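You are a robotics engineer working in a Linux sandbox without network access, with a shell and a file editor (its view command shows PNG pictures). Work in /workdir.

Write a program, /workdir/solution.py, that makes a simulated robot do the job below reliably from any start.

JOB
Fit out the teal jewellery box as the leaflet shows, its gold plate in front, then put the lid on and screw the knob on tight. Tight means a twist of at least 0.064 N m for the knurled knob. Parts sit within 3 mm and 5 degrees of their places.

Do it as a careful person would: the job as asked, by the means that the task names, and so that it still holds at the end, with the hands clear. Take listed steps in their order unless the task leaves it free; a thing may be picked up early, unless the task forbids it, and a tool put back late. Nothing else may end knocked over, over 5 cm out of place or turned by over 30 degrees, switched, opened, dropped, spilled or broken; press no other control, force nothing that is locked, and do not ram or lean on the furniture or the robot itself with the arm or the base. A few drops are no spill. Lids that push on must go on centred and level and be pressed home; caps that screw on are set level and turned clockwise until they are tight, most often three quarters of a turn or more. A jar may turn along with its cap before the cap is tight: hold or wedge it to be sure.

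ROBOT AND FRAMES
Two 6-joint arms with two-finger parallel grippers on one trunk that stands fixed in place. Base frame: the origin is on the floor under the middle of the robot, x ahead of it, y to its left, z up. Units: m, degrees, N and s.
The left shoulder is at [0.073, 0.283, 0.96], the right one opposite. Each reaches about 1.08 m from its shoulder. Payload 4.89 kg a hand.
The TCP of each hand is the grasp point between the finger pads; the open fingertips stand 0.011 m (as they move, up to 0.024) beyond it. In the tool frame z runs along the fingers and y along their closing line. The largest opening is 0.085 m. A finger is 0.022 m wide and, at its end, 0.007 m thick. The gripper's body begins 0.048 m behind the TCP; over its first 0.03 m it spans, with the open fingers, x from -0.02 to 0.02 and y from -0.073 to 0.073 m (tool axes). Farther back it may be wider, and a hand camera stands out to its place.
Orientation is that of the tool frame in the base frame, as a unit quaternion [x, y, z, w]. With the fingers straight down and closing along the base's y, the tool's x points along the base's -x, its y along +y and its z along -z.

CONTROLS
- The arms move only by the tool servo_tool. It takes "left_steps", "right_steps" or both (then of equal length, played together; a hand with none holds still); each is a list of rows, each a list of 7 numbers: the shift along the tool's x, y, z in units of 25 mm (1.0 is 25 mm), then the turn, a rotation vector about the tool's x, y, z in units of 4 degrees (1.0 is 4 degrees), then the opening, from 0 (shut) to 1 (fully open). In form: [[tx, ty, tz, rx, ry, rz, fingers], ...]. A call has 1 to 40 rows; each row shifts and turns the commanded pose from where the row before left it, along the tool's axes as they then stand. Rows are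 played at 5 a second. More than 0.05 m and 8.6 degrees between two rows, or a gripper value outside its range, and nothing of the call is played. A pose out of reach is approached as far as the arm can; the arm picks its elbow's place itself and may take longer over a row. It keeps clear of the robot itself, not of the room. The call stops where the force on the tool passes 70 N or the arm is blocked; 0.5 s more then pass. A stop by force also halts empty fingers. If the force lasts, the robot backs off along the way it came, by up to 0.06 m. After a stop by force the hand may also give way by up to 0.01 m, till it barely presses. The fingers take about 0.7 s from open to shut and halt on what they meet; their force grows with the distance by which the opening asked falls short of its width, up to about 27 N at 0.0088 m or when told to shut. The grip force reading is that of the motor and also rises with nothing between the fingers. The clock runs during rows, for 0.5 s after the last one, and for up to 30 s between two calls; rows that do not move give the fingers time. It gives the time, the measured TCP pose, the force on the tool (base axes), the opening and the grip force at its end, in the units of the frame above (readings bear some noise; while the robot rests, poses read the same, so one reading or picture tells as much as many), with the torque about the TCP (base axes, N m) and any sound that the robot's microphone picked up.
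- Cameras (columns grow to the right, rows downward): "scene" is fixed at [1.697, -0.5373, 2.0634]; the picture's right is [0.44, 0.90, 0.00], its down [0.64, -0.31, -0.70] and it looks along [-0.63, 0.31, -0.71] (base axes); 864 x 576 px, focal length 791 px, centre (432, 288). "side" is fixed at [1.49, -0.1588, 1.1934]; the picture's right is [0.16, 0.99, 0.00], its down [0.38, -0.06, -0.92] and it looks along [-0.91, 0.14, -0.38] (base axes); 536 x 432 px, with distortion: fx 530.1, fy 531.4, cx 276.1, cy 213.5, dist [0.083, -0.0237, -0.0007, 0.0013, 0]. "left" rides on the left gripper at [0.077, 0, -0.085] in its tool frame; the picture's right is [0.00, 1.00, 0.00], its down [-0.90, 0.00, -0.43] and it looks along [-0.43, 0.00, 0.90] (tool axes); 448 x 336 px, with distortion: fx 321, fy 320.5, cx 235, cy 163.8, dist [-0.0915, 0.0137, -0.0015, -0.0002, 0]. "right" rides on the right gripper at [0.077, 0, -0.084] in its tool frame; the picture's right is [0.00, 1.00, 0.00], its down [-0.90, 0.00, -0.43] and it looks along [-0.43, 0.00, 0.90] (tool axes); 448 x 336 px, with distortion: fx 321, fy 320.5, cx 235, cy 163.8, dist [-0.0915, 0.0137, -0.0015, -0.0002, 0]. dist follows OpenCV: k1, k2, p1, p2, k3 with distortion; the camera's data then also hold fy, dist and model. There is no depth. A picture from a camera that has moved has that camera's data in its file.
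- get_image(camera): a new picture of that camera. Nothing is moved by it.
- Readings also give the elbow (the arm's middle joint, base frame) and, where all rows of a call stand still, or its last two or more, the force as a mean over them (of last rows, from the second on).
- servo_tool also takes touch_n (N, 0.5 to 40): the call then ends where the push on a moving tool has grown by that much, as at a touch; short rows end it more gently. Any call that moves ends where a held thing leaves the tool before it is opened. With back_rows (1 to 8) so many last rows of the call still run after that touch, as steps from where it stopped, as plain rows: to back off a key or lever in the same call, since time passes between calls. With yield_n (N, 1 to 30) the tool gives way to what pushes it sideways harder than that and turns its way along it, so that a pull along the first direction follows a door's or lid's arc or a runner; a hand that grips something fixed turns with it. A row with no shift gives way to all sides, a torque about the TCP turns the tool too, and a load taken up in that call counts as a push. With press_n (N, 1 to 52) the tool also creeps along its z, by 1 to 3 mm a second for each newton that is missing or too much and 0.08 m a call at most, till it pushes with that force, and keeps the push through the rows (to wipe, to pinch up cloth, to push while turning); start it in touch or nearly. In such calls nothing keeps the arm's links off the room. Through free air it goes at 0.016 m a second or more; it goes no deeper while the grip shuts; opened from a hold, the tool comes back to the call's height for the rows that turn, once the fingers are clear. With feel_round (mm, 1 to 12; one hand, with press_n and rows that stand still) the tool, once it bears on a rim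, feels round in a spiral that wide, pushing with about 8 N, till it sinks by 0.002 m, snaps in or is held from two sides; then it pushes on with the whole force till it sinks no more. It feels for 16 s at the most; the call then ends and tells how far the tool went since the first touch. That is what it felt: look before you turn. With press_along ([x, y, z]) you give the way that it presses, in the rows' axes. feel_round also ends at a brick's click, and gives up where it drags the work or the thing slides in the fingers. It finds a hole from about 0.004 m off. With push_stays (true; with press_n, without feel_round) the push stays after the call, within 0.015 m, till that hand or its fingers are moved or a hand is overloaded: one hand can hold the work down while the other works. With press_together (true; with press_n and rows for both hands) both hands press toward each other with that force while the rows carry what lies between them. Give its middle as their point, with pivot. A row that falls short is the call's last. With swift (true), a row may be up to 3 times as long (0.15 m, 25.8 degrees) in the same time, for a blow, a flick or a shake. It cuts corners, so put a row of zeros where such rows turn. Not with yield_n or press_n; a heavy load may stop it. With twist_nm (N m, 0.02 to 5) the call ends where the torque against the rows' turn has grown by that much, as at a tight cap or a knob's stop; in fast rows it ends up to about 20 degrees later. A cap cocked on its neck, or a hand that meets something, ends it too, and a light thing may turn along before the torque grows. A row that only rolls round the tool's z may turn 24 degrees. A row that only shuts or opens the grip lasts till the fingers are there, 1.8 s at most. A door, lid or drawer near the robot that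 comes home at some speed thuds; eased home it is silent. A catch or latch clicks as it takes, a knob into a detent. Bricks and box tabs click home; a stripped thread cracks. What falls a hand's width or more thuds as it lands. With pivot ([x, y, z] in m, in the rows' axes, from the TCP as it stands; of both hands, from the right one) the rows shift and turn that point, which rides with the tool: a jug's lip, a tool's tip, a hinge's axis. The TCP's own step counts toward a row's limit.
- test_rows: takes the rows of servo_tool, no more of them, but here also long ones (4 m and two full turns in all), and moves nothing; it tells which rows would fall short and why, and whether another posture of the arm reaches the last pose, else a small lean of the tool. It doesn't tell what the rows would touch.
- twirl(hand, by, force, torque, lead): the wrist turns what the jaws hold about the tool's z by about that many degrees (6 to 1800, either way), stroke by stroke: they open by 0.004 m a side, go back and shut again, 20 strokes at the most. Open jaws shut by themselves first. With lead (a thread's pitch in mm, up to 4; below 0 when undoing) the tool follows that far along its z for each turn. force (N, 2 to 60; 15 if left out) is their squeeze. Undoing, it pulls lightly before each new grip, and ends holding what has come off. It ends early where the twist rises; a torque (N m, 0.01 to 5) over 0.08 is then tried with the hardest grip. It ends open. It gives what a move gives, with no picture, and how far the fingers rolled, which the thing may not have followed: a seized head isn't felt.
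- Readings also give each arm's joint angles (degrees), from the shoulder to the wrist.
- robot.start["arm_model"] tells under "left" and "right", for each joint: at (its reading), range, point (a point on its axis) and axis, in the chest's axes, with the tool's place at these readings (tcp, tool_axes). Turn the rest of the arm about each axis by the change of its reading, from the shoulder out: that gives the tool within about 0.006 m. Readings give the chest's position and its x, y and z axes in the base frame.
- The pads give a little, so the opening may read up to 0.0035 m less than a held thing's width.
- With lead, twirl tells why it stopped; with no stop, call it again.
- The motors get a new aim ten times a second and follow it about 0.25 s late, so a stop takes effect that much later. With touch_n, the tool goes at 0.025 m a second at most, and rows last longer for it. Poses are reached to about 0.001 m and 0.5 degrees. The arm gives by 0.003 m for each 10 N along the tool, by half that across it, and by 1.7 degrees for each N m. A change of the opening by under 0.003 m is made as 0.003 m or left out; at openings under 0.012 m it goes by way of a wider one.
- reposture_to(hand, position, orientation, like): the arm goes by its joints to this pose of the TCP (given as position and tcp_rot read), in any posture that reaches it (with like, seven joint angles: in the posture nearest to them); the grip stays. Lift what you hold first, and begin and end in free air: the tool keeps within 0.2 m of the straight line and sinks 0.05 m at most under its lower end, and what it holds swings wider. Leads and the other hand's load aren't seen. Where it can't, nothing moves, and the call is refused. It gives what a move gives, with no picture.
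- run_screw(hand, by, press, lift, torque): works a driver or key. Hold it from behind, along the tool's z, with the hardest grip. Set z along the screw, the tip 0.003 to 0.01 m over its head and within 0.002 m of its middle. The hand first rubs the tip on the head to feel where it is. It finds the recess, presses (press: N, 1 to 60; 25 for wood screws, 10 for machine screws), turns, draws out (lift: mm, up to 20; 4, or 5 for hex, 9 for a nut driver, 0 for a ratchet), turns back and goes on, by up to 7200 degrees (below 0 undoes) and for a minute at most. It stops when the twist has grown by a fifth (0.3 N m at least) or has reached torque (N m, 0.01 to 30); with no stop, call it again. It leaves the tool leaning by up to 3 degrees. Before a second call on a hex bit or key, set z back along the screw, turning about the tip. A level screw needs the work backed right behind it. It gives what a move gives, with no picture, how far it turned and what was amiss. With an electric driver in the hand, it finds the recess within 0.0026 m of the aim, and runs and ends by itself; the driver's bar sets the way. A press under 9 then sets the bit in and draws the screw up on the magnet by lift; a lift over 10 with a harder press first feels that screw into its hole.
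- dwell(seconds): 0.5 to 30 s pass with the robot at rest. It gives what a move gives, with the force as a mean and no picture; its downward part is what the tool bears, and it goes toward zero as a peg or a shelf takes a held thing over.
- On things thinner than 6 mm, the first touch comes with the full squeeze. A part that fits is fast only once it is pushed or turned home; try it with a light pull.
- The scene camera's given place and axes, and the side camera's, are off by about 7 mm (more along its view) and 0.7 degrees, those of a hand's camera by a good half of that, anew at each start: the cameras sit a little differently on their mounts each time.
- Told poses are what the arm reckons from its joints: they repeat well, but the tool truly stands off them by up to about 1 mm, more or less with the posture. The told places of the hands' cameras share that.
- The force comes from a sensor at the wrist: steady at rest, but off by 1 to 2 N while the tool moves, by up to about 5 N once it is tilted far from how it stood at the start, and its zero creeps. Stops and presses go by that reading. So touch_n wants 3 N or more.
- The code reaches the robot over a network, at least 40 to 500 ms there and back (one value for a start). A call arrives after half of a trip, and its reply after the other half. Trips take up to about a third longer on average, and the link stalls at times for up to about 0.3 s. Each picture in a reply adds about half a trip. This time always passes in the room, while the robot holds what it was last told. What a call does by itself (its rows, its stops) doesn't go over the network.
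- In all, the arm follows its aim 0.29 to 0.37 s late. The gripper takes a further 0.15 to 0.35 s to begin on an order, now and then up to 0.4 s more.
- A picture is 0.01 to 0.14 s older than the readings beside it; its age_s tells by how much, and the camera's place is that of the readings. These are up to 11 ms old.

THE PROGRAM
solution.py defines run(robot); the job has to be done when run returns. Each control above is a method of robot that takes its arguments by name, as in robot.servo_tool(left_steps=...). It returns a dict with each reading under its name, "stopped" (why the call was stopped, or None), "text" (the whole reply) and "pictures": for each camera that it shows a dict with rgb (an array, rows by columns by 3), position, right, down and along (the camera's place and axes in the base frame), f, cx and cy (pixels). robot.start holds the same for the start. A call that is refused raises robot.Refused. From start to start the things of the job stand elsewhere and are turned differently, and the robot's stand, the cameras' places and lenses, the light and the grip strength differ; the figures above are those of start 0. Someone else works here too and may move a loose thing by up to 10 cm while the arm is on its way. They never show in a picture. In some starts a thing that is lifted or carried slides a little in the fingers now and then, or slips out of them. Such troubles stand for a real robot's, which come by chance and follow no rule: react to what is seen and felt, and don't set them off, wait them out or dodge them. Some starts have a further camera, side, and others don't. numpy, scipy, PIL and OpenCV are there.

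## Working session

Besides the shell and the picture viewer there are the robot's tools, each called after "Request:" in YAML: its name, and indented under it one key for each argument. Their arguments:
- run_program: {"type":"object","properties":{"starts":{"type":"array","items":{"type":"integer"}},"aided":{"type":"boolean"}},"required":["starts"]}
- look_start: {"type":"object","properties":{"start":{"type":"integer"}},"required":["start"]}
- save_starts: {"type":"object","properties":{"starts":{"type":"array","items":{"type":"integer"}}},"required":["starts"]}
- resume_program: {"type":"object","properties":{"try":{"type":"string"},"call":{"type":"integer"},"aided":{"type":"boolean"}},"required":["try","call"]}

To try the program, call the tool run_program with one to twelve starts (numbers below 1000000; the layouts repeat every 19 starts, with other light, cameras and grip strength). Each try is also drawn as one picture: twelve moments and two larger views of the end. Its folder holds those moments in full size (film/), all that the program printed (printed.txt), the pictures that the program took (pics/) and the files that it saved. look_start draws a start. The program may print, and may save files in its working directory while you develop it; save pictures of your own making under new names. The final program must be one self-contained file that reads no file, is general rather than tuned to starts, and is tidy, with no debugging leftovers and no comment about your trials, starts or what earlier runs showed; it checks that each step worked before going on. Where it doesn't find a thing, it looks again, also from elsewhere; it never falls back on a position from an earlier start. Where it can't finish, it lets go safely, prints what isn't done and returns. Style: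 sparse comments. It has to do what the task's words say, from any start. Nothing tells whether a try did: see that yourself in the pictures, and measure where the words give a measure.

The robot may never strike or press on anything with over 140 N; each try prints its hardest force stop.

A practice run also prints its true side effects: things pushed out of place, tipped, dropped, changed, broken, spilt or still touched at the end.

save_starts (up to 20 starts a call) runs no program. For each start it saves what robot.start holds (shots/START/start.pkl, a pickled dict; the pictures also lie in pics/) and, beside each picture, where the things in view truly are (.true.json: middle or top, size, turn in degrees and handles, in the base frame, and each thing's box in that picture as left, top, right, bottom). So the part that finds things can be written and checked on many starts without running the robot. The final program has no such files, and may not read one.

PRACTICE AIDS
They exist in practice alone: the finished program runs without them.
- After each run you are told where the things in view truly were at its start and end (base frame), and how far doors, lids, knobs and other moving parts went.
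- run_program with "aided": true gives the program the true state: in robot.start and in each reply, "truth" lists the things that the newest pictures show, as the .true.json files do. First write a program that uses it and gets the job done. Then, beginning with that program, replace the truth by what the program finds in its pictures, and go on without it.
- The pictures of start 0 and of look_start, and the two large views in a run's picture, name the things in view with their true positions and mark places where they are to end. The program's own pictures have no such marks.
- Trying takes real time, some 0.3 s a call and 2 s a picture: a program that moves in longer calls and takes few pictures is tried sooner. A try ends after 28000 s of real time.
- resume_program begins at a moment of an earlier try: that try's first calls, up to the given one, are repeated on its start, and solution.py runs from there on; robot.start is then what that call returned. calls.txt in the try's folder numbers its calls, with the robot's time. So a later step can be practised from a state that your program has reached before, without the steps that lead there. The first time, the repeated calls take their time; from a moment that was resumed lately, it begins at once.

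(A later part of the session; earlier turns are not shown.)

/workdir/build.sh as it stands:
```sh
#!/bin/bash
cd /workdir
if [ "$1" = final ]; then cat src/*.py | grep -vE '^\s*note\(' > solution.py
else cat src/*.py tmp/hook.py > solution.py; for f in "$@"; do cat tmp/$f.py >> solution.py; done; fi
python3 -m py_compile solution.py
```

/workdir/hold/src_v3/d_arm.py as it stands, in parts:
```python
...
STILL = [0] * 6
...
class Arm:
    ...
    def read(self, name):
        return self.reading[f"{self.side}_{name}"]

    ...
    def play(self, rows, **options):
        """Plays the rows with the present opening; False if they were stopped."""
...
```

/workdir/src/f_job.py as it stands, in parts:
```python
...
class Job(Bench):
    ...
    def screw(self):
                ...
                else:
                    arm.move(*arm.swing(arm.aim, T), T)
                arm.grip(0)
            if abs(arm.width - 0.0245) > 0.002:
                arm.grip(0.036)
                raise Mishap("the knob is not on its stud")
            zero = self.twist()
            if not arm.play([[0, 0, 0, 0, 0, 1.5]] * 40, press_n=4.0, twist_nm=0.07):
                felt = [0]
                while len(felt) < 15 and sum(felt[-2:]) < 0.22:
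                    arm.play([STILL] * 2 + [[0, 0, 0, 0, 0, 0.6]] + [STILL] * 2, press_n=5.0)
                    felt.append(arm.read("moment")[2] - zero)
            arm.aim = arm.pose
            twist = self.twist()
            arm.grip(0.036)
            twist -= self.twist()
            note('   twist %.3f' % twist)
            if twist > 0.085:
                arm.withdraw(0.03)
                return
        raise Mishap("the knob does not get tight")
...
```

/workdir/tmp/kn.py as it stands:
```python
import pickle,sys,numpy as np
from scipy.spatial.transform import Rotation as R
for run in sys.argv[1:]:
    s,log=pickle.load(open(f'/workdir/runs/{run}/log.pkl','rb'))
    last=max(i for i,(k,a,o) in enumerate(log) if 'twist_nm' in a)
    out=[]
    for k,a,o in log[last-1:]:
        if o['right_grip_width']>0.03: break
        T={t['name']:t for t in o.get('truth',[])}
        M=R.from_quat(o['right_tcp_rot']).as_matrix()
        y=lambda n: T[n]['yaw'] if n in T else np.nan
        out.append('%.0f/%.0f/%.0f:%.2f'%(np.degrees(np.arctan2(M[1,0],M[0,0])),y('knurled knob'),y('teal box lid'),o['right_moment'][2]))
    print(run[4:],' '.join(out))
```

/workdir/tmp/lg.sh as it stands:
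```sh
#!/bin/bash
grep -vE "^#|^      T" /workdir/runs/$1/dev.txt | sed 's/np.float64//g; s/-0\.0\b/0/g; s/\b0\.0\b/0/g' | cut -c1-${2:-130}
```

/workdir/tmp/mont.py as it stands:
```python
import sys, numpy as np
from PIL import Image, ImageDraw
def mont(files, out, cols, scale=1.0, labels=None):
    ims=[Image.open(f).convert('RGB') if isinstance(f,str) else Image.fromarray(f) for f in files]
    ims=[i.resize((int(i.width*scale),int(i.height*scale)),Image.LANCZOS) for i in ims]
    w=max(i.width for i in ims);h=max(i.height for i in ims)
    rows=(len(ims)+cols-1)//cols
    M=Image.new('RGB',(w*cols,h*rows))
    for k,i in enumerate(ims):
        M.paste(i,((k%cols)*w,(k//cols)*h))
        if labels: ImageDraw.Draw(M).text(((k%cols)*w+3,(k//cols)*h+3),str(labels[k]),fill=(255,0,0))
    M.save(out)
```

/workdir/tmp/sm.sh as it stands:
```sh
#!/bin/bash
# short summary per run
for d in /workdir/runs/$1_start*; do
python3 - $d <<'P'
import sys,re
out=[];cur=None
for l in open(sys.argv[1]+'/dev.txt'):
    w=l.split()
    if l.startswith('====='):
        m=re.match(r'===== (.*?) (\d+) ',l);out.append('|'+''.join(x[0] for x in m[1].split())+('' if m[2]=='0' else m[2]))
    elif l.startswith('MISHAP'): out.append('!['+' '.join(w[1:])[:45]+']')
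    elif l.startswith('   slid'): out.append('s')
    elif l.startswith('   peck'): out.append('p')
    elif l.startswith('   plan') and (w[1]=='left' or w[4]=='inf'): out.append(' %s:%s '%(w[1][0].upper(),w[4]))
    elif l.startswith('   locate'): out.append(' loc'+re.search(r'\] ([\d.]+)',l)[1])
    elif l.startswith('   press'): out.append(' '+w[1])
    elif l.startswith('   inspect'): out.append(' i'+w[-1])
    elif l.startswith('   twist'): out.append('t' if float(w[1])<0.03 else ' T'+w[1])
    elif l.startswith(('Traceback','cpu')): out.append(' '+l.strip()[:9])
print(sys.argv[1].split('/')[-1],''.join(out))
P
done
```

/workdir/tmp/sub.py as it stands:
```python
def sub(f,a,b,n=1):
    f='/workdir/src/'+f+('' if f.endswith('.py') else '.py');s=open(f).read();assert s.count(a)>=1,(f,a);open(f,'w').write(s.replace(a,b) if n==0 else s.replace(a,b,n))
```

```bash
cd /workdir && for f in $(grep -l "^   > " runs/*/dev.txt); do echo $f; grep "^   >" $f | sed 's/np.float64//g' | cut -c1-150; done | head -70
```

```text
runs/017_start3/dev.txt
   > [7.0, -173.0, 45.0] -44.2 [0.0, 0.0, -0.01, 0.0, -0.01] -0.004 0.18 None []
   > [7.0, -173.0, 30.0] -29.2 [-0.03, -0.02, -0.02, -0.02, -0.03] -0.024 0.07 None []
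   > [7.0, -173.0, 15.0] -14.2 [0.0, 0.0, 0.01, 0.01, 0.0] 0.004 0.23 None []
   > [7.0, -173.0, 1.0] 0.6 [-0.02, -0.03, -0.04, -0.03, -0.03] -0.03 0.11 None []
   > [7.0, -173.0, -15.0] 15.9 [-0.02, -0.02, -0.02, -0.02, -0.02] -0.02 0.42 None []
   > [7.0, -173.0, -20.0] 21.0 [-0.01, -0.03, -0.02, -0.01, -0.01] -0.016 0.49 None []
   > [7.0, -173.0, -25.0] 25.8 [-0.02, -0.01, -0.01, -0.01, -0.01] -0.012 0.69 None []
   > [7.0, -173.0, -30.0] 30.7 [-0.04, -0.03, -0.03, -0.03, -0.03] -0.032 0.51 None []
   > [7.0, -173.0, -35.0] 35.5 [-0.03, -0.02, -0.03, -0.03, -0.03] -0.028 -0.08 None []
   > [7.0, -173.0, -40.0] 40.7 [0.03, 0.03, 0.02, 0.03, 0.03] 0.028 0.38 None []
   > [7.0, -174.0, -45.0] 45.5 [0.02, 0.02, 0.02, 0.01, 0.02] 0.018 0.24 None []
   > [7.0, -174.0, -50.0] 50.5 [0.04, 0.04, 0.04, 0.04, 0.03] 0.038 0.52 None []
   > [7.0, -174.0, -54.0] 55.3 [0.05, 0.06, 0.06, 0.05, 0.05] 0.054 0.27 None []
   > [7.0, -174.0, -60.0] 60.6 [0.09, 0.08, 0.08, 0.08, 0.07] 0.08 -0.1 None []
   > [7.0, -174.0, -64.0] 65.4 [0.16, 0.15, 0.18, 0.14, 0.15] 0.156 0.17 None []
   > [7.0, -174.0, -64.0] 70.3 [0.08, 0.09, 0.06, 0.08, 0.08] 0.078 0.61 None []
   > [6.0, -175.0, -64.0] 75.6 [0.04, 0.03, 0.03, 0.03, 0.02] 0.03 0.38 None []
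   > [6.0, -175.0, -64.0] 80.5 [0.11, 0.1, 0.09, 0.09, 0.09] 0.096 0.46 None []
   > [2.0, -179.0, -68.0] 85.4 [0.14, 0.14, 0.13, 0.13, 0.13] 0.134 0.22 None []
   > [-3.0, 176.0, -73.0] 90.5 [0.09, 0.08, 0.07, 0.08, 0.08] 0.08 0.47 None []
   > [-8.0, 172.0, -78.0] 95.3 [0.09, 0.11, 0.11, 0.1, 0.1] 0.102 -0.36 None []
   > press
   > [-8.0, 172.0, -78.0] 100.2 [0.23] 0.23 14.46 None []
   > [-8.0, 171.0, -78.0] 105.3 [0.13] 0.13 13.12 None []
   > [-8.0, 171.0, -78.0] 110.6 [0.07] 0.07 13.46 None []
   > [-8.0, 171.0, -78.0] 115.7 [0.02] 0.02 12.26 None []
   > [-8.0, 171.0, -78.0] 120.9 [-0.09] -0.09 13.35 None []
   > [-8.0, 171.0, -78.0] 125.3 [0.06] 0.06 13.84 None []
   > [-8.0, 171.0, -78.0] 130.1 [0.25] 0.25 13.92 None []
   > [-8.0, 171.0, -78.0] 135.4 [0.1] 0.1 13.72 None []
```

```bash
cd /workdir && python3 - <<'E'
exec(open('tmp/sub.py').read())
sub('f_job','''                felt = [0]
                while len(felt) < 15 and sum(felt[-2:]) < 0.22:
                    arm.play([STILL] * 2 + [[0, 0, 0, 0, 0, 0.6]] + [STILL] * 2, press_n=5.0)
                    felt.append(arm.read("moment")[2] - zero)
''','''                felt = [0]
                while len(felt) < 18 and felt[-1] < 0.14 and np.sum(np.array(felt) > 0.095) < 5:
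                    arm.play([STILL] * 2 + [[0, 0, 0, 0, 0, 0.5]] + [STILL] * 2, press_n=5.0)
                    felt.append(arm.read("moment")[2] - zero)
''')
E
./build.sh; cat tmp/leaf.py | head -30; ls shots | tr '\n' ' '
```

```text
import sys,json,glob,cv2,numpy as np
sys.path.insert(0,'/workdir/tmp')
from mont import mont
from PIL import Image
ims=[];lab=[]
for n in list(range(0,14))+[15,16,17,18]+[20,25]:
    f=glob.glob(f'/workdir/shots/{n}/pics/*scene.png')[0]
    t=json.load(open(f.replace('.png','.true.json')))
    t=t if isinstance(t,list) else t.get('things',t)
    l=[x for x in t if x['name']=='leaflet'][0]
    k=[k for k in l if 'box' in k][0]
    a,b,c,d=[int(v) for v in l[k]]
    im=np.array(Image.open(f).convert('RGB'))[max(b,0):d,max(a,0):c]
    ims.append(cv2.resize(im,(380,400),interpolation=cv2.INTER_CUBIC));lab.append(str(n))
mont(ims,'/workdir/tmp/a.png',5,1,lab)
0 1 10 11 12 13 15 16 17 18 19 2 20 21 22 23 24 25 26 27 28 29 3 30 31 32 34 35 36 37 4 5 6 7 8 9 
```

```bash
cd /workdir && python3 tmp/leaf.py
```

```text
(no output)
```

View /workdir/tmp/a.png

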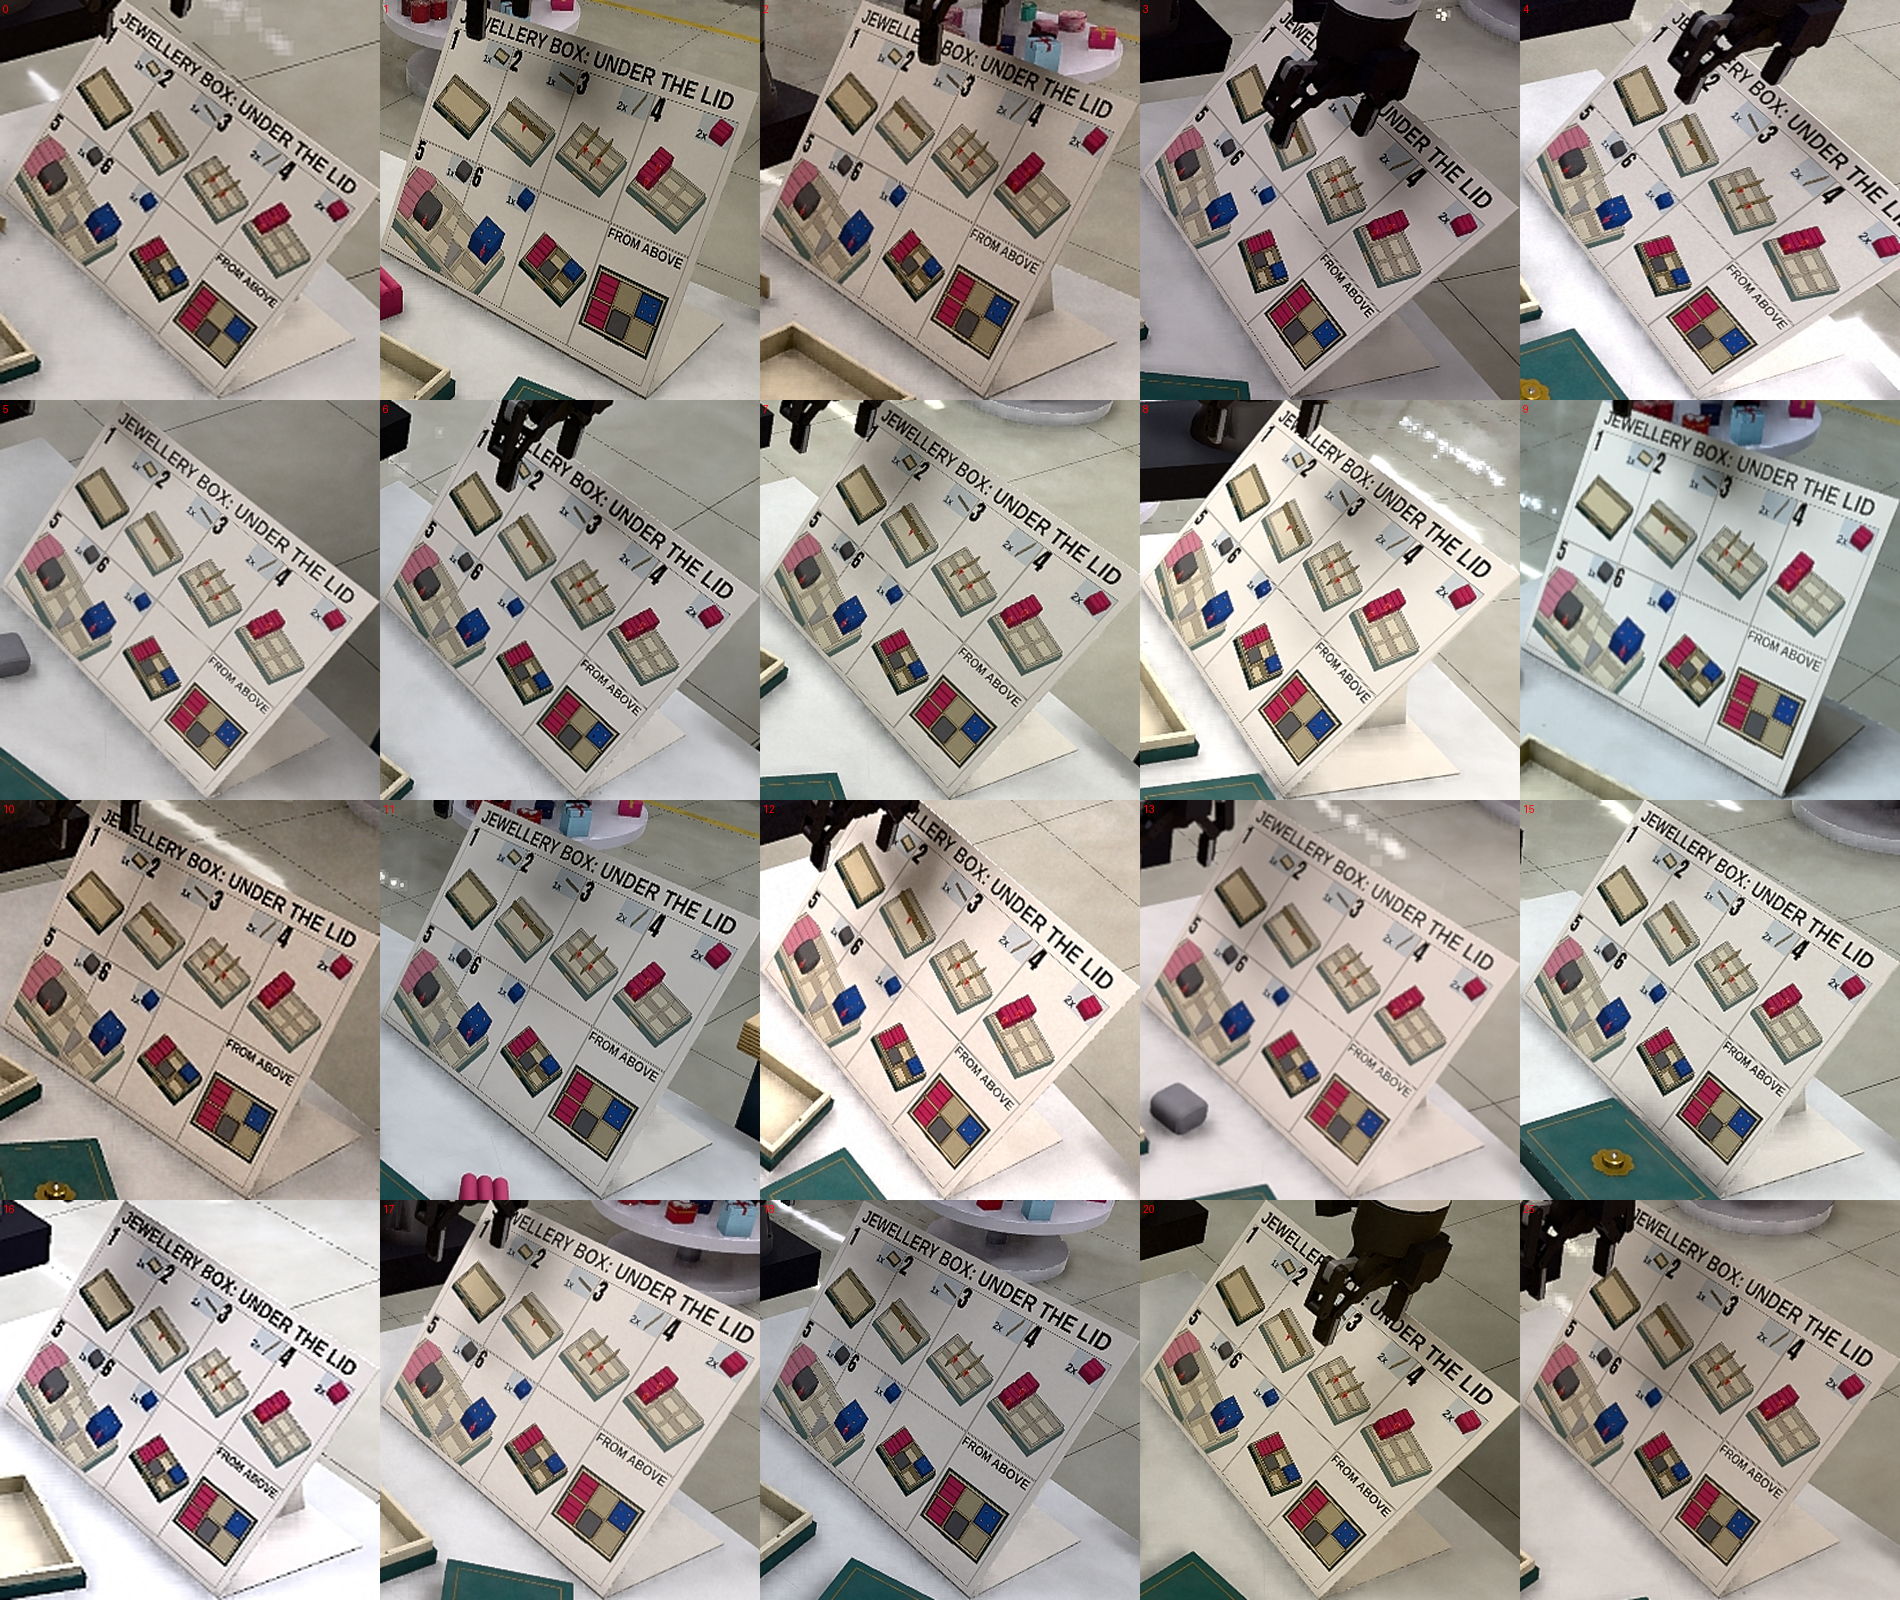

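Request:
run_program:
  starts: [69,70,72,73,74,75,76,77,78,79,80,81]
  aided: true

```text
start 69: the program ran to its end; ended at 681 s after 304 calls; force stops 0; side effects: none; picture: runs/030_start69/film.png
truly, at the start (base frame, m): teal jewellery box middle [0.616, 0.037, 0.756], turned -158.0 degrees; long divider middle [0.371, 0.102, 0.761], turned -18.0 degrees; short divider middle [0.348, 0.032, 0.761], turned -18.0 degrees; short divider middle [0.359, 0.067, 0.761], turned -18.0 degrees; ring pad middle [0.384, -0.183, 0.758], turned -139.0 degrees; ring pad middle [0.963, -0.106, 0.758], turned 83.0 degrees; watch pillow middle [0.572, -0.165, 0.758], turned -89.0 degrees; earring pad middle [0.342, -0.066, 0.758], turned 8.0 degrees; teal box lid middle [0.848, 0.04, 0.763], turned 4.0 degrees; knurled knob middle [0.659, -0.2, 0.749], turned -112.0 degrees; leaflet middle [0.632, 0.271, 0.873], turned 3.0 degrees; divider rack middle [0.359, 0.067, 0.749], turned -18.0 degrees
truly, at the end (base frame, m): teal jewellery box middle [0.616, 0.036, 0.756], turned -158.0 degrees; long divider middle [0.616, 0.036, 0.758], turned -158.0 degrees; short divider middle [0.642, 0.047, 0.758], turned -69.0 degrees; short divider middle [0.59, 0.026, 0.758], turned -68.0 degrees; ring pad middle [0.678, 0.031, 0.763], turned -158.0 degrees; ring pad middle [0.657, 0.082, 0.763], turned -158.0 degrees; watch pillow middle [0.606, 0.062, 0.763], turned -158.0 degrees; earring pad middle [0.574, -0.01, 0.763], turned 22.0 degrees; teal box lid middle [0.616, 0.036, 0.781], turned 22.0 degrees; knurled knob middle [0.616, 0.036, 0.809], turned -150.0 degrees

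start 70: the program ran to its end; ended at 963 s after 399 calls; force stops 0; side effects: none; picture: runs/030_start70/film.png
truly, at the start (base frame, m): teal jewellery box middle [0.679, 0.133, 0.756], turned 1.0 degrees; long divider middle [0.457, 0.221, 0.761], turned -2.0 degrees; short divider middle [0.455, 0.147, 0.761], turned -2.0 degrees; short divider middle [0.456, 0.184, 0.761], turned -2.0 degrees; ring pad middle [0.378, -0.016, 0.758], turned 131.0 degrees; ring pad middle [0.859, 0.01, 0.758], turned 0.0 degrees; watch pillow middle [0.733, 0.257, 0.758], turned 13.0 degrees; earring pad middle [0.48, 0.077, 0.758], turned 22.0 degrees; teal box lid middle [0.944, 0.176, 0.763], turned -97.0 degrees; knurled knob middle [0.779, -0.004, 0.749], turned 173.0 degrees; leaflet middle [0.702, 0.44, 0.873], turned 5.0 degrees; divider rack middle [0.456, 0.184, 0.749], turned -2.0 degrees
truly, at the end (base frame, m): teal jewellery box middle [0.713, 0.093, 0.756], turned -3.0 degrees; long divider middle [0.712, 0.093, 0.758], turned -3.0 degrees; short divider middle [0.685, 0.094, 0.758], turned -93.0 degrees; short divider middle [0.74, 0.091, 0.758], turned -92.0 degrees; ring pad middle [0.658, 0.123, 0.763], turned 177.0 degrees; ring pad middle [0.655, 0.067, 0.763], turned -2.0 degrees; watch pillow middle [0.711, 0.064, 0.763], turned -4.0 degrees; earring pad middle [0.769, 0.118, 0.763], turned -3.0 degrees; teal box lid middle [0.713, 0.093, 0.781], turned -3.0 degrees; knurled knob middle [0.713, 0.093, 0.809], turned 118.0 degrees
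truly, parts that move: red gift tray left inner wall turns from 90 (shut) to 0 (open) degrees: 0 at the start, 0 to 0 on the way, 0 at the end; red gift tray left wall top turns from 90 (shut) to 0 (open) degrees: 0 at the start, 0 to 0 on the way, 0 at the end; red gift tray left back ear turns from 90 (shut) to 0 (open) degrees: 0 at the start, 0 to 0 on the way, 0 at the end; red gift tray left outer wall turns from 90 (shut) to 0 (open) degrees: 0 at the start, 0 to 0 on the way, 0 at the end

start 72: the program ran to its end; ended at 736 s after 333 calls; force stops 0; side effects: none; picture: runs/030_start72/film.png
truly, at the start (base frame, m): teal jewellery box middle [0.645, 0.124, 0.756], turned 0.0 degrees; long divider middle [0.426, 0.139, 0.761], turned -21.0 degrees; short divider middle [0.398, 0.07, 0.761], turned -21.0 degrees; short divider middle [0.412, 0.105, 0.761], turned -21.0 degrees; ring pad middle [0.532, 0.252, 0.758], turned 65.0 degrees; ring pad middle [0.932, 0.105, 0.758], turned -89.0 degrees; watch pillow middle [0.829, 0.03, 0.758], turned -84.0 degrees; earring pad middle [0.392, -0.055, 0.758], turned 10.0 degrees; teal box lid middle [0.868, 0.249, 0.763], turned 1.0 degrees; knurled knob middle [0.65, -0.03, 0.749], turned -24.0 degrees; leaflet middle [0.727, 0.437, 0.873], turned -1.0 degrees; divider rack middle [0.412, 0.105, 0.749], turned -21.0 degrees
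truly, at the end (base frame, m): teal jewellery box middle [0.646, 0.124, 0.756], turned 0.0 degrees; long divider middle [0.646, 0.125, 0.758], turned -180.0 degrees; short divider middle [0.618, 0.125, 0.758], turned -90.0 degrees; short divider middle [0.674, 0.125, 0.758], turned -90.0 degrees; ring pad middle [0.59, 0.152, 0.763], turned 0.0 degrees; ring pad middle [0.591, 0.096, 0.763], turned 0.0 degrees; watch pillow middle [0.647, 0.096, 0.763], turned -178.0 degrees; earring pad middle [0.702, 0.153, 0.763], turned 0.0 degrees; teal box lid middle [0.647, 0.124, 0.781], turned 0.0 degrees; knurled knob middle [0.647, 0.124, 0.809], turned -44.0 degrees
truly, parts that move: red gift tray left inner wall turns from 90 (shut) to 0 (open) degrees: 0 at the start, 0 to 0 on the way, 0 at the end; red gift tray left wall top turns from 90 (shut) to 0 (open) degrees: 0 at the start, 0 to 0 on the way, 0 at the end; red gift tray left outer wall turns from 90 (shut) to 0 (open) degrees: 0 at the start, 0 to 0 on the way, 0 at the end; red gift tray left front ear turns from 90 (shut) to 0 (open) degrees: 0 at the start, 0 to 0 on the way, 0 at the end

start 73: the program ran to its end; ended at 838 s after 374 calls; force stops 0; side effects: none; picture: runs/030_start73/film.png
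truly, at the start (base frame, m): teal jewellery box middle [0.668, 0.126, 0.756], turned 163.0 degrees; long divider middle [0.452, 0.165, 0.761], turned -6.0 degrees; short divider middle [0.444, 0.091, 0.761], turned -6.0 degrees; short divider middle [0.448, 0.128, 0.761], turned -6.0 degrees; ring pad middle [0.356, -0.018, 0.758], turned 122.0 degrees; ring pad middle [0.636, -0.108, 0.758], turned 17.0 degrees; watch pillow middle [0.563, -0.027, 0.758], turned 60.0 degrees; earring pad middle [0.44, -0.053, 0.758], turned 116.0 degrees; teal box lid middle [0.947, 0.081, 0.763], turned 24.0 degrees; knurled knob middle [0.795, -0.07, 0.749], turned 84.0 degrees; leaflet middle [0.656, 0.369, 0.873], turned -2.0 degrees; divider rack middle [0.448, 0.128, 0.749], turned -6.0 degrees
truly, at the end (base frame, m): teal jewellery box middle [0.669, 0.127, 0.756], turned 164.0 degrees; long divider middle [0.669, 0.127, 0.758], turned -16.0 degrees; short divider middle [0.696, 0.12, 0.758], turned -107.0 degrees; short divider middle [0.642, 0.136, 0.758], turned -106.0 degrees; ring pad middle [0.715, 0.084, 0.763], turned 164.0 degrees; ring pad middle [0.73, 0.138, 0.763], turned -17.0 degrees; watch pillow middle [0.678, 0.153, 0.763], turned 163.0 degrees; earring pad middle [0.607, 0.116, 0.763], turned 74.0 degrees; teal box lid middle [0.669, 0.128, 0.781], turned 163.0 degrees; knurled knob middle [0.669, 0.128, 0.809], turned 6.0 degrees
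truly, parts that move: red gift tray left inner wall turns from 90 (shut) to 0 (open) degrees: 0 at the start, 0 to 0 on the way, 0 at the end; red gift tray left wall top turns from 90 (shut) to 0 (open) degrees: 0 at the start, 0 to 0 on the way, 0 at the end; red gift tray left outer wall turns from 90 (shut) to 0 (open) degrees: 0 at the start, 0 to 0 on the way, 0 at the end; red gift tray left back ear turns from 90 (shut) to 0 (open) degrees: 0 at the start, 0 to 0 on the way, 0 at the end

start 74: the program ran to its end; ended at 839 s after 337 calls; force stops 0; side effects: none; picture: runs/030_start74/film.png
truly, at the start (base frame, m): teal jewellery box middle [0.67, -0.045, 0.756], turned 1.0 degrees; long divider middle [0.4, 0.049, 0.761], turned 18.0 degrees; short divider middle [0.423, -0.022, 0.761], turned 18.0 degrees; short divider middle [0.412, 0.014, 0.761], turned 18.0 degrees; ring pad middle [0.535, -0.194, 0.758], turned -173.0 degrees; ring pad middle [0.929, -0.214, 0.758], turned -55.0 degrees; watch pillow middle [0.697, -0.258, 0.758], turned -66.0 degrees; earring pad middle [0.428, -0.229, 0.758], turned 62.0 degrees; teal box lid middle [0.903, 0.004, 0.763], turned -40.0 degrees; knurled knob middle [0.766, -0.215, 0.749], turned -78.0 degrees; leaflet middle [0.668, 0.238, 0.873], turned 3.0 degrees; divider rack middle [0.412, 0.014, 0.749], turned 18.0 degrees
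truly, at the end (base frame, m): teal jewellery box middle [0.67, -0.044, 0.756], turned 1.0 degrees; long divider middle [0.67, -0.044, 0.758], turned -179.0 degrees; short divider middle [0.642, -0.045, 0.758], turned 91.0 degrees; short divider middle [0.698, -0.043, 0.758], turned 92.0 degrees; ring pad middle [0.615, -0.017, 0.763], turned -179.0 degrees; ring pad middle [0.615, -0.073, 0.763], turned 2.0 degrees; watch pillow middle [0.671, -0.073, 0.763], turned -179.0 degrees; earring pad middle [0.724, -0.015, 0.763], turned 91.0 degrees; teal box lid middle [0.671, -0.043, 0.781], turned -179.0 degrees; knurled knob middle [0.671, -0.043, 0.809], turned -165.0 degrees

start 75: the program ran to its end; ended at 750 s after 346 calls; force stops 0; side effects: none; picture: runs/030_start75/film.png
truly, at the start (base frame, m): teal jewellery box middle [0.624, 0.045, 0.756], turned 14.0 degrees; long divider middle [0.37, 0.171, 0.761], turned 9.0 degrees; short divider middle [0.381, 0.098, 0.761], turned 9.0 degrees; short divider middle [0.376, 0.134, 0.761], turned 9.0 degrees; ring pad middle [0.26, -0.018, 0.758], turned -107.0 degrees; ring pad middle [0.626, -0.149, 0.758], turned 47.0 degrees; watch pillow middle [0.922, -0.061, 0.758], turned 40.0 degrees; earring pad middle [0.35, -0.006, 0.758], turned 70.0 degrees; teal box lid middle [0.886, 0.097, 0.763], turned 23.0 degrees; knurled knob middle [0.768, -0.081, 0.749], turned 159.0 degrees; leaflet middle [0.656, 0.317, 0.873], turned 0.0 degrees
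truly, at the end (base frame, m): teal jewellery box middle [0.627, 0.043, 0.756], turned 14.0 degrees; long divider middle [0.627, 0.043, 0.758], turned 14.0 degrees; short divider middle [0.6, 0.036, 0.758], turned 103.0 degrees; short divider middle [0.655, 0.049, 0.758], turned 104.0 degrees; ring pad middle [0.568, 0.057, 0.763], turned -167.0 degrees; ring pad middle [0.58, 0.002, 0.763], turned 13.0 degrees; watch pillow middle [0.633, 0.016, 0.763], turned 14.0 degrees; earring pad middle [0.675, 0.083, 0.763], turned 103.0 degrees; teal box lid middle [0.626, 0.043, 0.781], turned 14.0 degrees; knurled knob middle [0.626, 0.043, 0.809], turned 86.0 degrees
truly, parts that move: red gift tray left inner wall turns from 90 (shut) to 0 (open) degrees: 0 at the start, 0 to 0 on the way, 0 at the end; red gift tray left outer wall turns from 90 (shut) to 0 (open) degrees: 0 at the start, 0 to 0 on the way, 0 at the end

start 76: the program ran to its end; ended at 693 s after 324 calls; force stops 0; side effects: none; picture: runs/030_start76/film.png
truly, at the start (base frame, m): teal jewellery box middle [0.633, 0.068, 0.756], turned 1.0 degrees; long divider middle [0.421, 0.19, 0.761], turned 16.0 degrees; short divider middle [0.441, 0.119, 0.761], turned 16.0 degrees; short divider middle [0.431, 0.155, 0.761], turned 16.0 degrees; ring pad middle [0.369, -0.014, 0.758], turned 22.0 degrees; ring pad middle [0.923, -0.021, 0.758], turned -179.0 degrees; watch pillow middle [0.776, -0.076, 0.758], turned 130.0 degrees; earring pad middle [0.563, -0.103, 0.758], turned -163.0 degrees; teal box lid middle [0.926, 0.112, 0.763], turned 0.0 degrees; knurled knob middle [0.673, -0.081, 0.749], turned 37.0 degrees; leaflet middle [0.631, 0.36, 0.873],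 turned 4.0 degrees; divider rack middle [0.431, 0.155, 0.749], turned 16.0 degrees
truly, at the end (base frame, m): teal jewellery box middle [0.635, 0.068, 0.756], turned 0.0 degrees; long divider middle [0.634, 0.068, 0.758], turned 0.0 degrees; short divider middle [0.606, 0.068, 0.758], turned 90.0 degrees; short divider middle [0.662, 0.068, 0.758], turned 90.0 degrees; ring pad middle [0.579, 0.095, 0.763], turned 0.0 degrees; ring pad middle [0.579, 0.04, 0.763], turned -180.0 degrees; watch pillow middle [0.634, 0.04, 0.763], turned 1.0 degrees; earring pad middle [0.69, 0.096, 0.763], turned 179.0 degrees; teal box lid middle [0.635, 0.068, 0.781], turned 1.0 degrees; knurled knob middle [0.635, 0.068, 0.809], turned -5.0 degrees
truly, parts that move: red gift tray left inner wall turns from 90 (shut) to 0 (open) degrees: 0 at the start, 0 to 0 on the way, 0 at the end; red gift tray left wall top turns from 90 (shut) to 0 (open) degrees: 0 at the start, 0 to 0 on the way, 0 at the end; red gift tray left front ear turns from 90 (shut) to 0 (open) degrees: 0 at the start, 0 to 0 on the way, 0 at the end; red gift tray left back ear turns from 90 (shut) to 0 (open) degrees: 0 at the start, 0 to 0 on the way, 0 at the end; red gift tray left outer wall turns from 90 (shut) to 0 (open) degrees: 0 at the start, 0 to 0 on the way, 0 at the end

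start 77: the program ran to its end; ended at 825 s after 325 calls; force stops 0; side effects: none; picture: runs/030_start77/film.png
truly, at the start (base frame, m): teal jewellery box middle [0.6, 0.024, 0.756], turned -179.0 degrees; long divider middle [0.38, 0.167, 0.761], turned -13.0 degrees; short divider middle [0.364, 0.095, 0.761], turned -13.0 degrees; short divider middle [0.372, 0.131, 0.761], turned -13.0 degrees; ring pad middle [0.521, 0.15, 0.758], turned -18.0 degrees; ring pad middle [0.775, -0.09, 0.758], turned -114.0 degrees; watch pillow middle [0.859, -0.136, 0.758], turned 155.0 degrees; earring pad middle [0.404, 0.003, 0.758], turned 153.0 degrees; teal box lid middle [0.854, 0.079, 0.763], turned 9.0 degrees; knurled knob middle [0.698, -0.143, 0.749], turned -158.0 degrees; leaflet middle [0.655, 0.336, 0.873], turned -3.0 degrees; divider rack middle [0.372, 0.131, 0.749], turned -13.0 degrees
truly, at the end (base frame, m): teal jewellery box middle [0.6, 0.023, 0.756], turned -179.0 degrees; long divider middle [0.6, 0.022, 0.758], turned -179.0 degrees; short divider middle [0.627, 0.023, 0.758], turned -89.0 degrees; short divider middle [0.572, 0.022, 0.758], turned -89.0 degrees; ring pad middle [0.655, 0.051, 0.763], turned 1.0 degrees; ring pad middle [0.656, -0.004, 0.763], turned -179.0 degrees; watch pillow middle [0.599, 0.051, 0.763], turned 0.0 degrees; earring pad middle [0.545, -0.006, 0.763], turned -179.0 degrees; teal box lid middle [0.6, 0.023, 0.781], turned 1.0 degrees; knurled knob middle [0.6, 0.023, 0.809], turned 148.0 degrees
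truly, parts that move: red gift tray left inner wall turns from 90 (shut) to 0 (open) degrees: 0 at the start, 0 to 0 on the way, 0 at the end; red gift tray left wall top turns from 90 (shut) to 0 (open) degrees: 0 at the start, 0 to 0 on the way, 0 at the end

start 78: the program ran to its end; ended at 645 s after 304 calls; force stops 0; side effects: none; picture: runs/030_start78/film.png
truly, at the start (base frame, m): teal jewellery box middle [0.631, 0.049, 0.756], turned -2.0 degrees; long divider middle [0.376, 0.15, 0.761], turned 0.0 degrees; short divider middle [0.376, 0.076, 0.761], turned 0.0 degrees; short divider middle [0.376, 0.113, 0.761], turned 0.0 degrees; ring pad middle [0.474, -0.024, 0.758], turned 66.0 degrees; ring pad middle [0.961, -0.102, 0.758], turned 76.0 degrees; watch pillow middle [0.801, -0.092, 0.758], turned -131.0 degrees; earring pad middle [0.39, -0.143, 0.758], turned -154.0 degrees; teal box lid middle [0.864, 0.094, 0.763], turned 2.0 degrees; knurled knob middle [0.662, -0.076, 0.749], turned 101.0 degrees; leaflet middle [0.549, 0.315, 0.873], turned -9.0 degrees
truly, at the end (base frame, m): teal jewellery box middle [0.633, 0.047, 0.756], turned -2.0 degrees; long divider middle [0.633, 0.047, 0.758], turned -2.0 degrees; short divider middle [0.605, 0.048, 0.758], turned -92.0 degrees; short divider middle [0.661, 0.047, 0.758], turned -92.0 degrees; ring pad middle [0.578, 0.077, 0.763], turned -2.0 degrees; ring pad middle [0.576, 0.022, 0.763], turned 178.0 degrees; watch pillow middle [0.632, 0.018, 0.763], turned 177.0 degrees; earring pad middle [0.689, 0.073, 0.763], turned 177.0 degrees; teal box lid middle [0.633, 0.047, 0.781], turned -1.0 degrees; knurled knob middle [0.633, 0.047, 0.809], turned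 78.0 degrees
truly, parts that move: red gift tray left inner wall turns from 90 (shut) to 0 (open) degrees: 0 at the start, 0 to 0 on the way, 0 at the end; red gift tray left wall top turns from 90 (shut) to 0 (open) degrees: 0 at the start, 0 to 0 on the way, 0 at the end; red gift tray left front ear turns from 90 (shut) to 0 (open) degrees: 0 at the start, 0 to 0 on the way, 0 at the end; red gift tray left outer wall turns from 90 (shut) to 0 (open) degrees: 0 at the start, 0 to 0 on the way, 0 at the end; red gift tray left back ear turns from 90 (shut) to 0 (open) degrees: 0 at the start, 0 to 0 on the way, 0 at the end

start 79: the program ran to its end; ended at 705 s after 312 calls; force stops 0; side effects: none; picture: runs/030_start79/film.png
truly, at the start (base frame, m): teal jewellery box middle [0.614, 0.106, 0.756], turned 7.0 degrees; long divider middle [0.401, 0.205, 0.761], turned -29.0 degrees; short divider middle [0.365, 0.141, 0.761], turned -29.0 degrees; short divider middle [0.383, 0.173, 0.761], turned -29.0 degrees; ring pad middle [0.376, -0.095, 0.758], turned -76.0 degrees; ring pad middle [0.947, -0.041, 0.758], turned 103.0 degrees; watch pillow middle [0.78, -0.118, 0.758], turned 100.0 degrees; earring pad middle [0.686, -0.108, 0.758], turned 44.0 degrees; teal box lid middle [0.87, 0.153, 0.763], turned 158.0 degrees; knurled knob middle [0.655, -0.036, 0.749], turned 45.0 degrees; leaflet middle [0.614, 0.395, 0.873], turned 0.0 degrees; divider rack middle [0.383, 0.173, 0.749], turned -29.0 degrees
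truly, at the end (base frame, m): teal jewellery box middle [0.615, 0.106, 0.756], turned 7.0 degrees; long divider middle [0.616, 0.106, 0.758], turned -173.0 degrees; short divider middle [0.588, 0.102, 0.758], turned -83.0 degrees; short divider middle [0.644, 0.109, 0.758], turned -82.0 degrees; ring pad middle [0.558, 0.126, 0.763], turned 7.0 degrees; ring pad middle [0.565, 0.072, 0.763], turned -173.0 degrees; watch pillow middle [0.619, 0.079, 0.763], turned 8.0 degrees; earring pad middle [0.668, 0.139, 0.763], turned 7.0 degrees; teal box lid middle [0.615, 0.105, 0.781], turned -173.0 degrees; knurled knob middle [0.615, 0.105, 0.809], turned -8.0 degrees
truly, parts that move: red gift tray left inner wall turns from 90 (shut) to 0 (open) degrees: 0 at the start, 0 to 0 on the way, 0 at the end; red gift tray left wall top turns from 90 (shut) to 0 (open) degrees: 0 at the start, 0 to 0 on the way, 0 at the end; red gift tray left front ear turns from 90 (shut) to 0 (open) degrees: 0 at the start, 0 to 0 on the way, 0 at the end; red gift tray left outer wall turns from 90 (shut) to 0 (open) degrees: 0 at the start, 0 to 0 on the way, 0 at the end; red gift tray left back ear turns from 90 (shut) to 0 (open) degrees: 0 at the start, 0 to 0 on the way, 0 at the end

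start 80: the program ran to its end; ended at 628 s after 302 calls; force stops 0; side effects: none; picture: runs/030_start80/film.png
truly, at the start (base frame, m): teal jewellery box middle [0.648, 0.017, 0.756], turned -91.0 degrees; long divider middle [0.41, 0.083, 0.761], turned 23.0 degrees; short divider middle [0.439, 0.015, 0.761], turned 23.0 degrees; short divider middle [0.424, 0.049, 0.761], turned 23.0 degrees; ring pad middle [0.515, -0.207, 0.758], turned 23.0 degrees; ring pad middle [0.82, -0.205, 0.758], turned 145.0 degrees; watch pillow middle [0.907, -0.112, 0.758], turned -27.0 degrees; earring pad middle [0.708, -0.193, 0.758], turned -106.0 degrees; teal box lid middle [0.825, 0.034, 0.763], turned -87.0 degrees; knurled knob middle [0.798, -0.102, 0.749], turned 100.0 degrees; leaflet middle [0.67, 0.307, 0.873], turned 0.0 degrees; divider rack middle [0.424, 0.049, 0.749], turned 23.0 degrees
truly, at the end (base frame, m): teal jewellery box middle [0.649, 0.018, 0.756], turned -91.0 degrees; long divider middle [0.649, 0.018, 0.758], turned 89.0 degrees; short divider middle [0.65, 0.046, 0.758], turned -1.0 degrees; short divider middle [0.648, -0.01, 0.758], turned 0.0 degrees; ring pad middle [0.677, 0.072, 0.763], turned 89.0 degrees; ring pad middle [0.623, 0.074, 0.763], turned -91.0 degrees; watch pillow middle [0.622, 0.018, 0.763], turned -91.0 degrees; earring pad middle [0.676, -0.038, 0.763], turned -90.0 degrees; teal box lid middle [0.648, 0.018, 0.781], turned -91.0 degrees; knurled knob middle [0.648, 0.018, 0.809], turned 91.0 degrees
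truly, parts that move: red gift tray left inner wall turns from 90 (shut) to 0 (open) degrees: 0 at the start, 0 to 0 on the way, 0 at the end; red gift tray left wall top turns from 90 (shut) to 0 (open) degrees: 0 at the start, 0 to 0 on the way, 0 at the end

start 81: the program ran to its end; ended at 2447 s after 726 calls; force stops 0; side effects: none; picture: runs/030_start81/film.png
truly, at the start (base frame, m): teal jewellery box middle [0.602, 0.058, 0.756], turned 78.0 degrees; long divider middle [0.409, 0.236, 0.761], turned 9.0 degrees; short divider middle [0.42, 0.163, 0.761], turned 9.0 degrees; short divider middle [0.414, 0.199, 0.761], turned 9.0 degrees; ring pad middle [0.664, -0.118, 0.758], turned -105.0 degrees; ring pad middle [0.931, -0.104, 0.758], turned -107.0 degrees; watch pillow middle [0.628, 0.214, 0.758], turned 167.0 degrees; earring pad middle [0.427, 0.057, 0.758], turned 121.0 degrees; teal box lid middle [0.867, 0.082, 0.763], turned -165.0 degrees; knurled knob middle [0.757, -0.085, 0.749], turned 55.0 degrees; leaflet middle [0.707, 0.39, 0.873], turned 3.0 degrees; divider rack middle [0.414, 0.199, 0.749], turned 9.0 degrees
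truly, at the end (base frame, m): teal jewellery box middle [0.602, 0.058, 0.756], turned 78.0 degrees; long divider middle [0.409, 0.236, 0.761], turned 9.0 degrees; short divider middle [0.42, 0.163, 0.761], turned 9.0 degrees; short divider middle [0.414, 0.199, 0.761], turned 9.0 degrees; ring pad middle [0.664, -0.118, 0.758], turned -105.0 degrees; ring pad middle [0.931, -0.104, 0.758], turned -107.0 degrees; watch pillow middle [0.628, 0.214, 0.758], turned 167.0 degrees; earring pad middle [0.427, 0.057, 0.758], turned 121.0 degrees; teal box lid middle [0.867, 0.082, 0.763], turned -165.0 degrees; knurled knob middle [0.757, -0.085, 0.749], turned 55.0 degrees
truly, parts that move: red gift tray left inner wall turns from 90 (shut) to 0 (open) degrees: 0 at the start, 0 to 0 on the way, 0 at the end; red gift tray left wall top turns from 90 (shut) to 0 (open) degrees: 0 at the start, 0 to 0 on the way, 0 at the end; red gift tray left back ear turns from 90 (shut) to 0 (open) degrees: 0 at the start, 0 to 0 on the way, 0 at the end; red gift tray left outer wall turns from 90 (shut) to 0 (open) degrees: 0 at the start, 0 to 0 on the way, 0 at the end; red gift tray left front ear turns from 90 (shut) to 0 (open) degrees: 0 at the start, 0 to 0 on the way, 0 at the end
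Stopped: the long divider is lost. Not fitted: long divider, short divider, short divider, ring pad, ring pad, watch pillow, earring pad, lid, knob
```

```bash
cd /workdir && bash tmp/sm.sh 030 | sed -E 's/ -?[0-9]\.[0-9] i[0-9.]+//g' && python3 tmp/ck.py 030; python3 tmp/kn.py $(cd runs; ls -d 030_*) | sed -E 's#-?[0-9]+/(-?[0-9]+)/-?[0-9]+:#\1:#g'
```

```text
030_start69 |ld -0.1s|sds|sds|rppp|rpp|wpp|epp|lp|ktttttt T0.120 -0.0 cpu 16.58
030_start70 |ld 1.2![the box is not where it was]|ld1 loc0.93s![the right arm was stopped on its way]|ld2 loc0.92ss|sds|sds|rpp|rpp|wpp|epp|l![the lid has slipped out]|l1 loc0.87![the lid has slipped out]|l2 loc0.72p|ktttttt T0.320 0.1 cpu 43.44
030_start72 |ld 1.0s|sds|sds|rpp|rpppppp|wp![the watch pillow is not where it was]|wp1 loc0.95 loc0.96p|epp|lp|ktttttt T0.105 -0.1 cpu 38.06
030_start73 |ld 0.9s|sdsss|sds|rpp|rpp|wpp|ep![the earring pad has slipped out]|ep1 loc0.91 loc0.9![the earring pad has slipped out]|ep2 loc0.91p|lp|ktttttt T0.100 0.3 cpu 32.85
030_start74 |ld 0.3![the long divider has slipped out]|ld1 loc0.86 loc0.85s|sds|sds|rpp|rpp|wpp|epp|lp|ktttttt T0.220 -0.1 cpu 28.55
030_start75 |ld -0.4s|sds|sds|rpp|rpp|wpp|epp|lp|kttttttt T0.110 0.2 cpu 17.06
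030_start76 |ld 1.4s|sd![the short divider has slipped out]|sd1 loc0.79s|sds|rpp|rpp|wpp|epp|lp|ktttttt T0.115 -0.4 cpu 23.18
030_start77 |ld 1.0s|sds|sds|rpp|rp![the ring pad is not where it was]|rp1 loc0.94 loc0.94p|wpp|epp|lp|ktttttt T0.120 0.1 cpu 41.95
030_start78 |ld 1.0s|sds|sds|rpp|rpp|wpp|epp|lp|ktttttt T0.170 0.0 cpu 17.12
030_start79 |ld 0.8ss|sds|sds|rpp|rpp|wpp|epp|lp|ktttttt T0.105 0.4 cpu 17.08
030_start80 |ld 0.4s|sds|sds|rpp|rpp|wpp|epp|lp|ktttttt T0.110 0.1 cpu 17.23
030_start81 |ld 6.3![the box's floor was not felt]|ld1 loc0.67 6.5![the box's floor was not felt]|ld2 loc0.46 loc0.61 loc0.52 loc0.0 loc0.23 loc0.23 loc0.38 loc0.45 loc0.61 loc0.21 loc0.24 loc0.24 loc0.46 loc0.48 loc0.31 loc0.41 loc0.25 loc0.13 loc0.33 loc0.15 loc0.31 loc0.25 6.3![the box's floor was not felt]|ld3 loc0.46 loc0.4 loc0.46 loc0.48 loc0.27 loc0.29 loc0.64 loc0.37 loc0.22 loc0.53 loc0.29 loc0.32 loc0.31 loc0.22 loc0.24 loc0.37 loc0.11 loc0.0 loc0.13 loc0.26 loc0.28 6.2![the box's floor was not felt]|ld4 loc0.48 loc0.33 loc0.48 loc0.55 loc0.26 loc0.32 loc0.45 loc0.54 loc0.66 6.4![the box's floor was not felt]|ld5 loc0.48 loc0.62 loc0.0 loc0.0 loc0.62 loc0.41 loc0.54 loc0.56 loc0.28 loc0.43 loc0.29 loc0.2 loc0.3 loc0.45 loc0.33 loc0.3 loc0.24 loc0.16 loc0.36 loc0.17 loc0.28 cpu 463.9
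030_start69 OK  xy 1.1 z 0.5 yaw 1 n=9  
030_start70 OK  xy 1.6 z 0.5 yaw 1 n=9  
030_start72 OK  xy 1.3 z 0.5 yaw 2 n=9  
030_start73 OK  xy 1.5 z 0.5 yaw 1 n=9  
030_start74 OK  xy 1.4 z 0.5 yaw 1 n=9  
030_start75 OK  xy 1.6 z 0.5 yaw 1 n=9  
030_start76 OK  xy 1.3 z 0.5 yaw 1 n=9  
030_start77 OK  xy 1.0 z 0.5 yaw 1 n=9  
030_start78 OK  xy 1.3 z 0.5 yaw 1 n=9  
030_start79 OK  xy 1.8 z 0.5 yaw 1 n=9  
030_start80 OK  xy 1.2 z 0.5 yaw 1 n=9  
030_start81 BAD xy 329.6 z 60.0 yaw 89 n=7 [('long divider', [262.6, 3.0, 69.0]), ('short divider', [203.3, 3.0, 21.0]), ('short divider', [224.7, 3.0, 21.0]), ('ring pad', [124.9, 5.5, 3.0]), ('ring pad', [329.6, 5.5, 5.0]), ('watch pillow', [161.8, 5.5, 89.0]), ('earring pad', [170.7, 5.5, 43.0]), ('teal box lid', [266.1, 18.0, 63.0]), ('knurled knob', [210.9, 60.0, 0.0])] 
start69 -43:0.01 -136:-0.05 -138:0.08 -140:0.10 -142:0.13 -144:0.12 -146:0.13 -148:0.14 -150:0.15 -150:0.15 -150:0.14
start70 -136:0.04 130:-0.07 129:0.13 127:0.14 125:0.16 123:0.17 121:0.13 119:0.12 118:0.36 118:0.37 118:0.29
start72 60:0.00 -33:-0.08 -34:0.09 -37:0.10 -38:0.10 -41:0.11 -43:0.12 -45:0.12 -45:0.12 -45:0.11
start73 107:0.01 20:-0.02 18:0.07 16:0.10 14:0.12 12:0.11 10:0.12 8:0.14 6:0.14 6:0.13 6:0.13
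start74 -55:-0.01 -149:-0.10 -151:0.05 -152:0.06 -154:0.07 -156:0.08 -158:0.08 -160:0.09 -162:0.09 -164:0.09 -165:0.24 -165:0.18 -165:0.21
start75 -72:-0.02 101:-0.09 100:0.04 98:0.08 96:0.06 94:0.07 92:0.10 90:0.10 88:0.12 86:0.11 86:0.10 86:0.11
start76 105:0.01 6:-0.09 5:0.10 3:0.12 1:0.12 -1:0.13 -3:0.14 -5:0.13 -5:0.12 -5:0.12
start77 -106:0.00 159:-0.08 158:0.09 156:0.11 154:0.11 152:0.11 150:0.11 148:0.11 148:0.12 148:0.11
start78 -167:0.00 94:-0.08 92:0.08 90:0.08 88:0.10 86:0.09 85:0.10 83:0.11 81:0.12 79:0.11 78:0.18 78:0.17 78:0.15
start79 100:0.02 6:-0.08 4:0.08 3:0.09 1:0.11 -1:0.12 -3:0.12 -5:0.12 -7:0.13 -8:0.12 -8:0.11 -8:0.11
start80 -168:-0.02 104:-0.08 103:0.05 101:0.06 99:0.08 97:0.09 95:0.11 93:0.11 91:0.10 91:0.10 91:0.10Traceback (most recent call last):
  File "/workdir/tmp/kn.py", line 5, in <module>
    last=max(i for i,(k,a,o) in enumerate(log) if 'twist_nm' in a)
ValueError: max() iterable argument is empty
```

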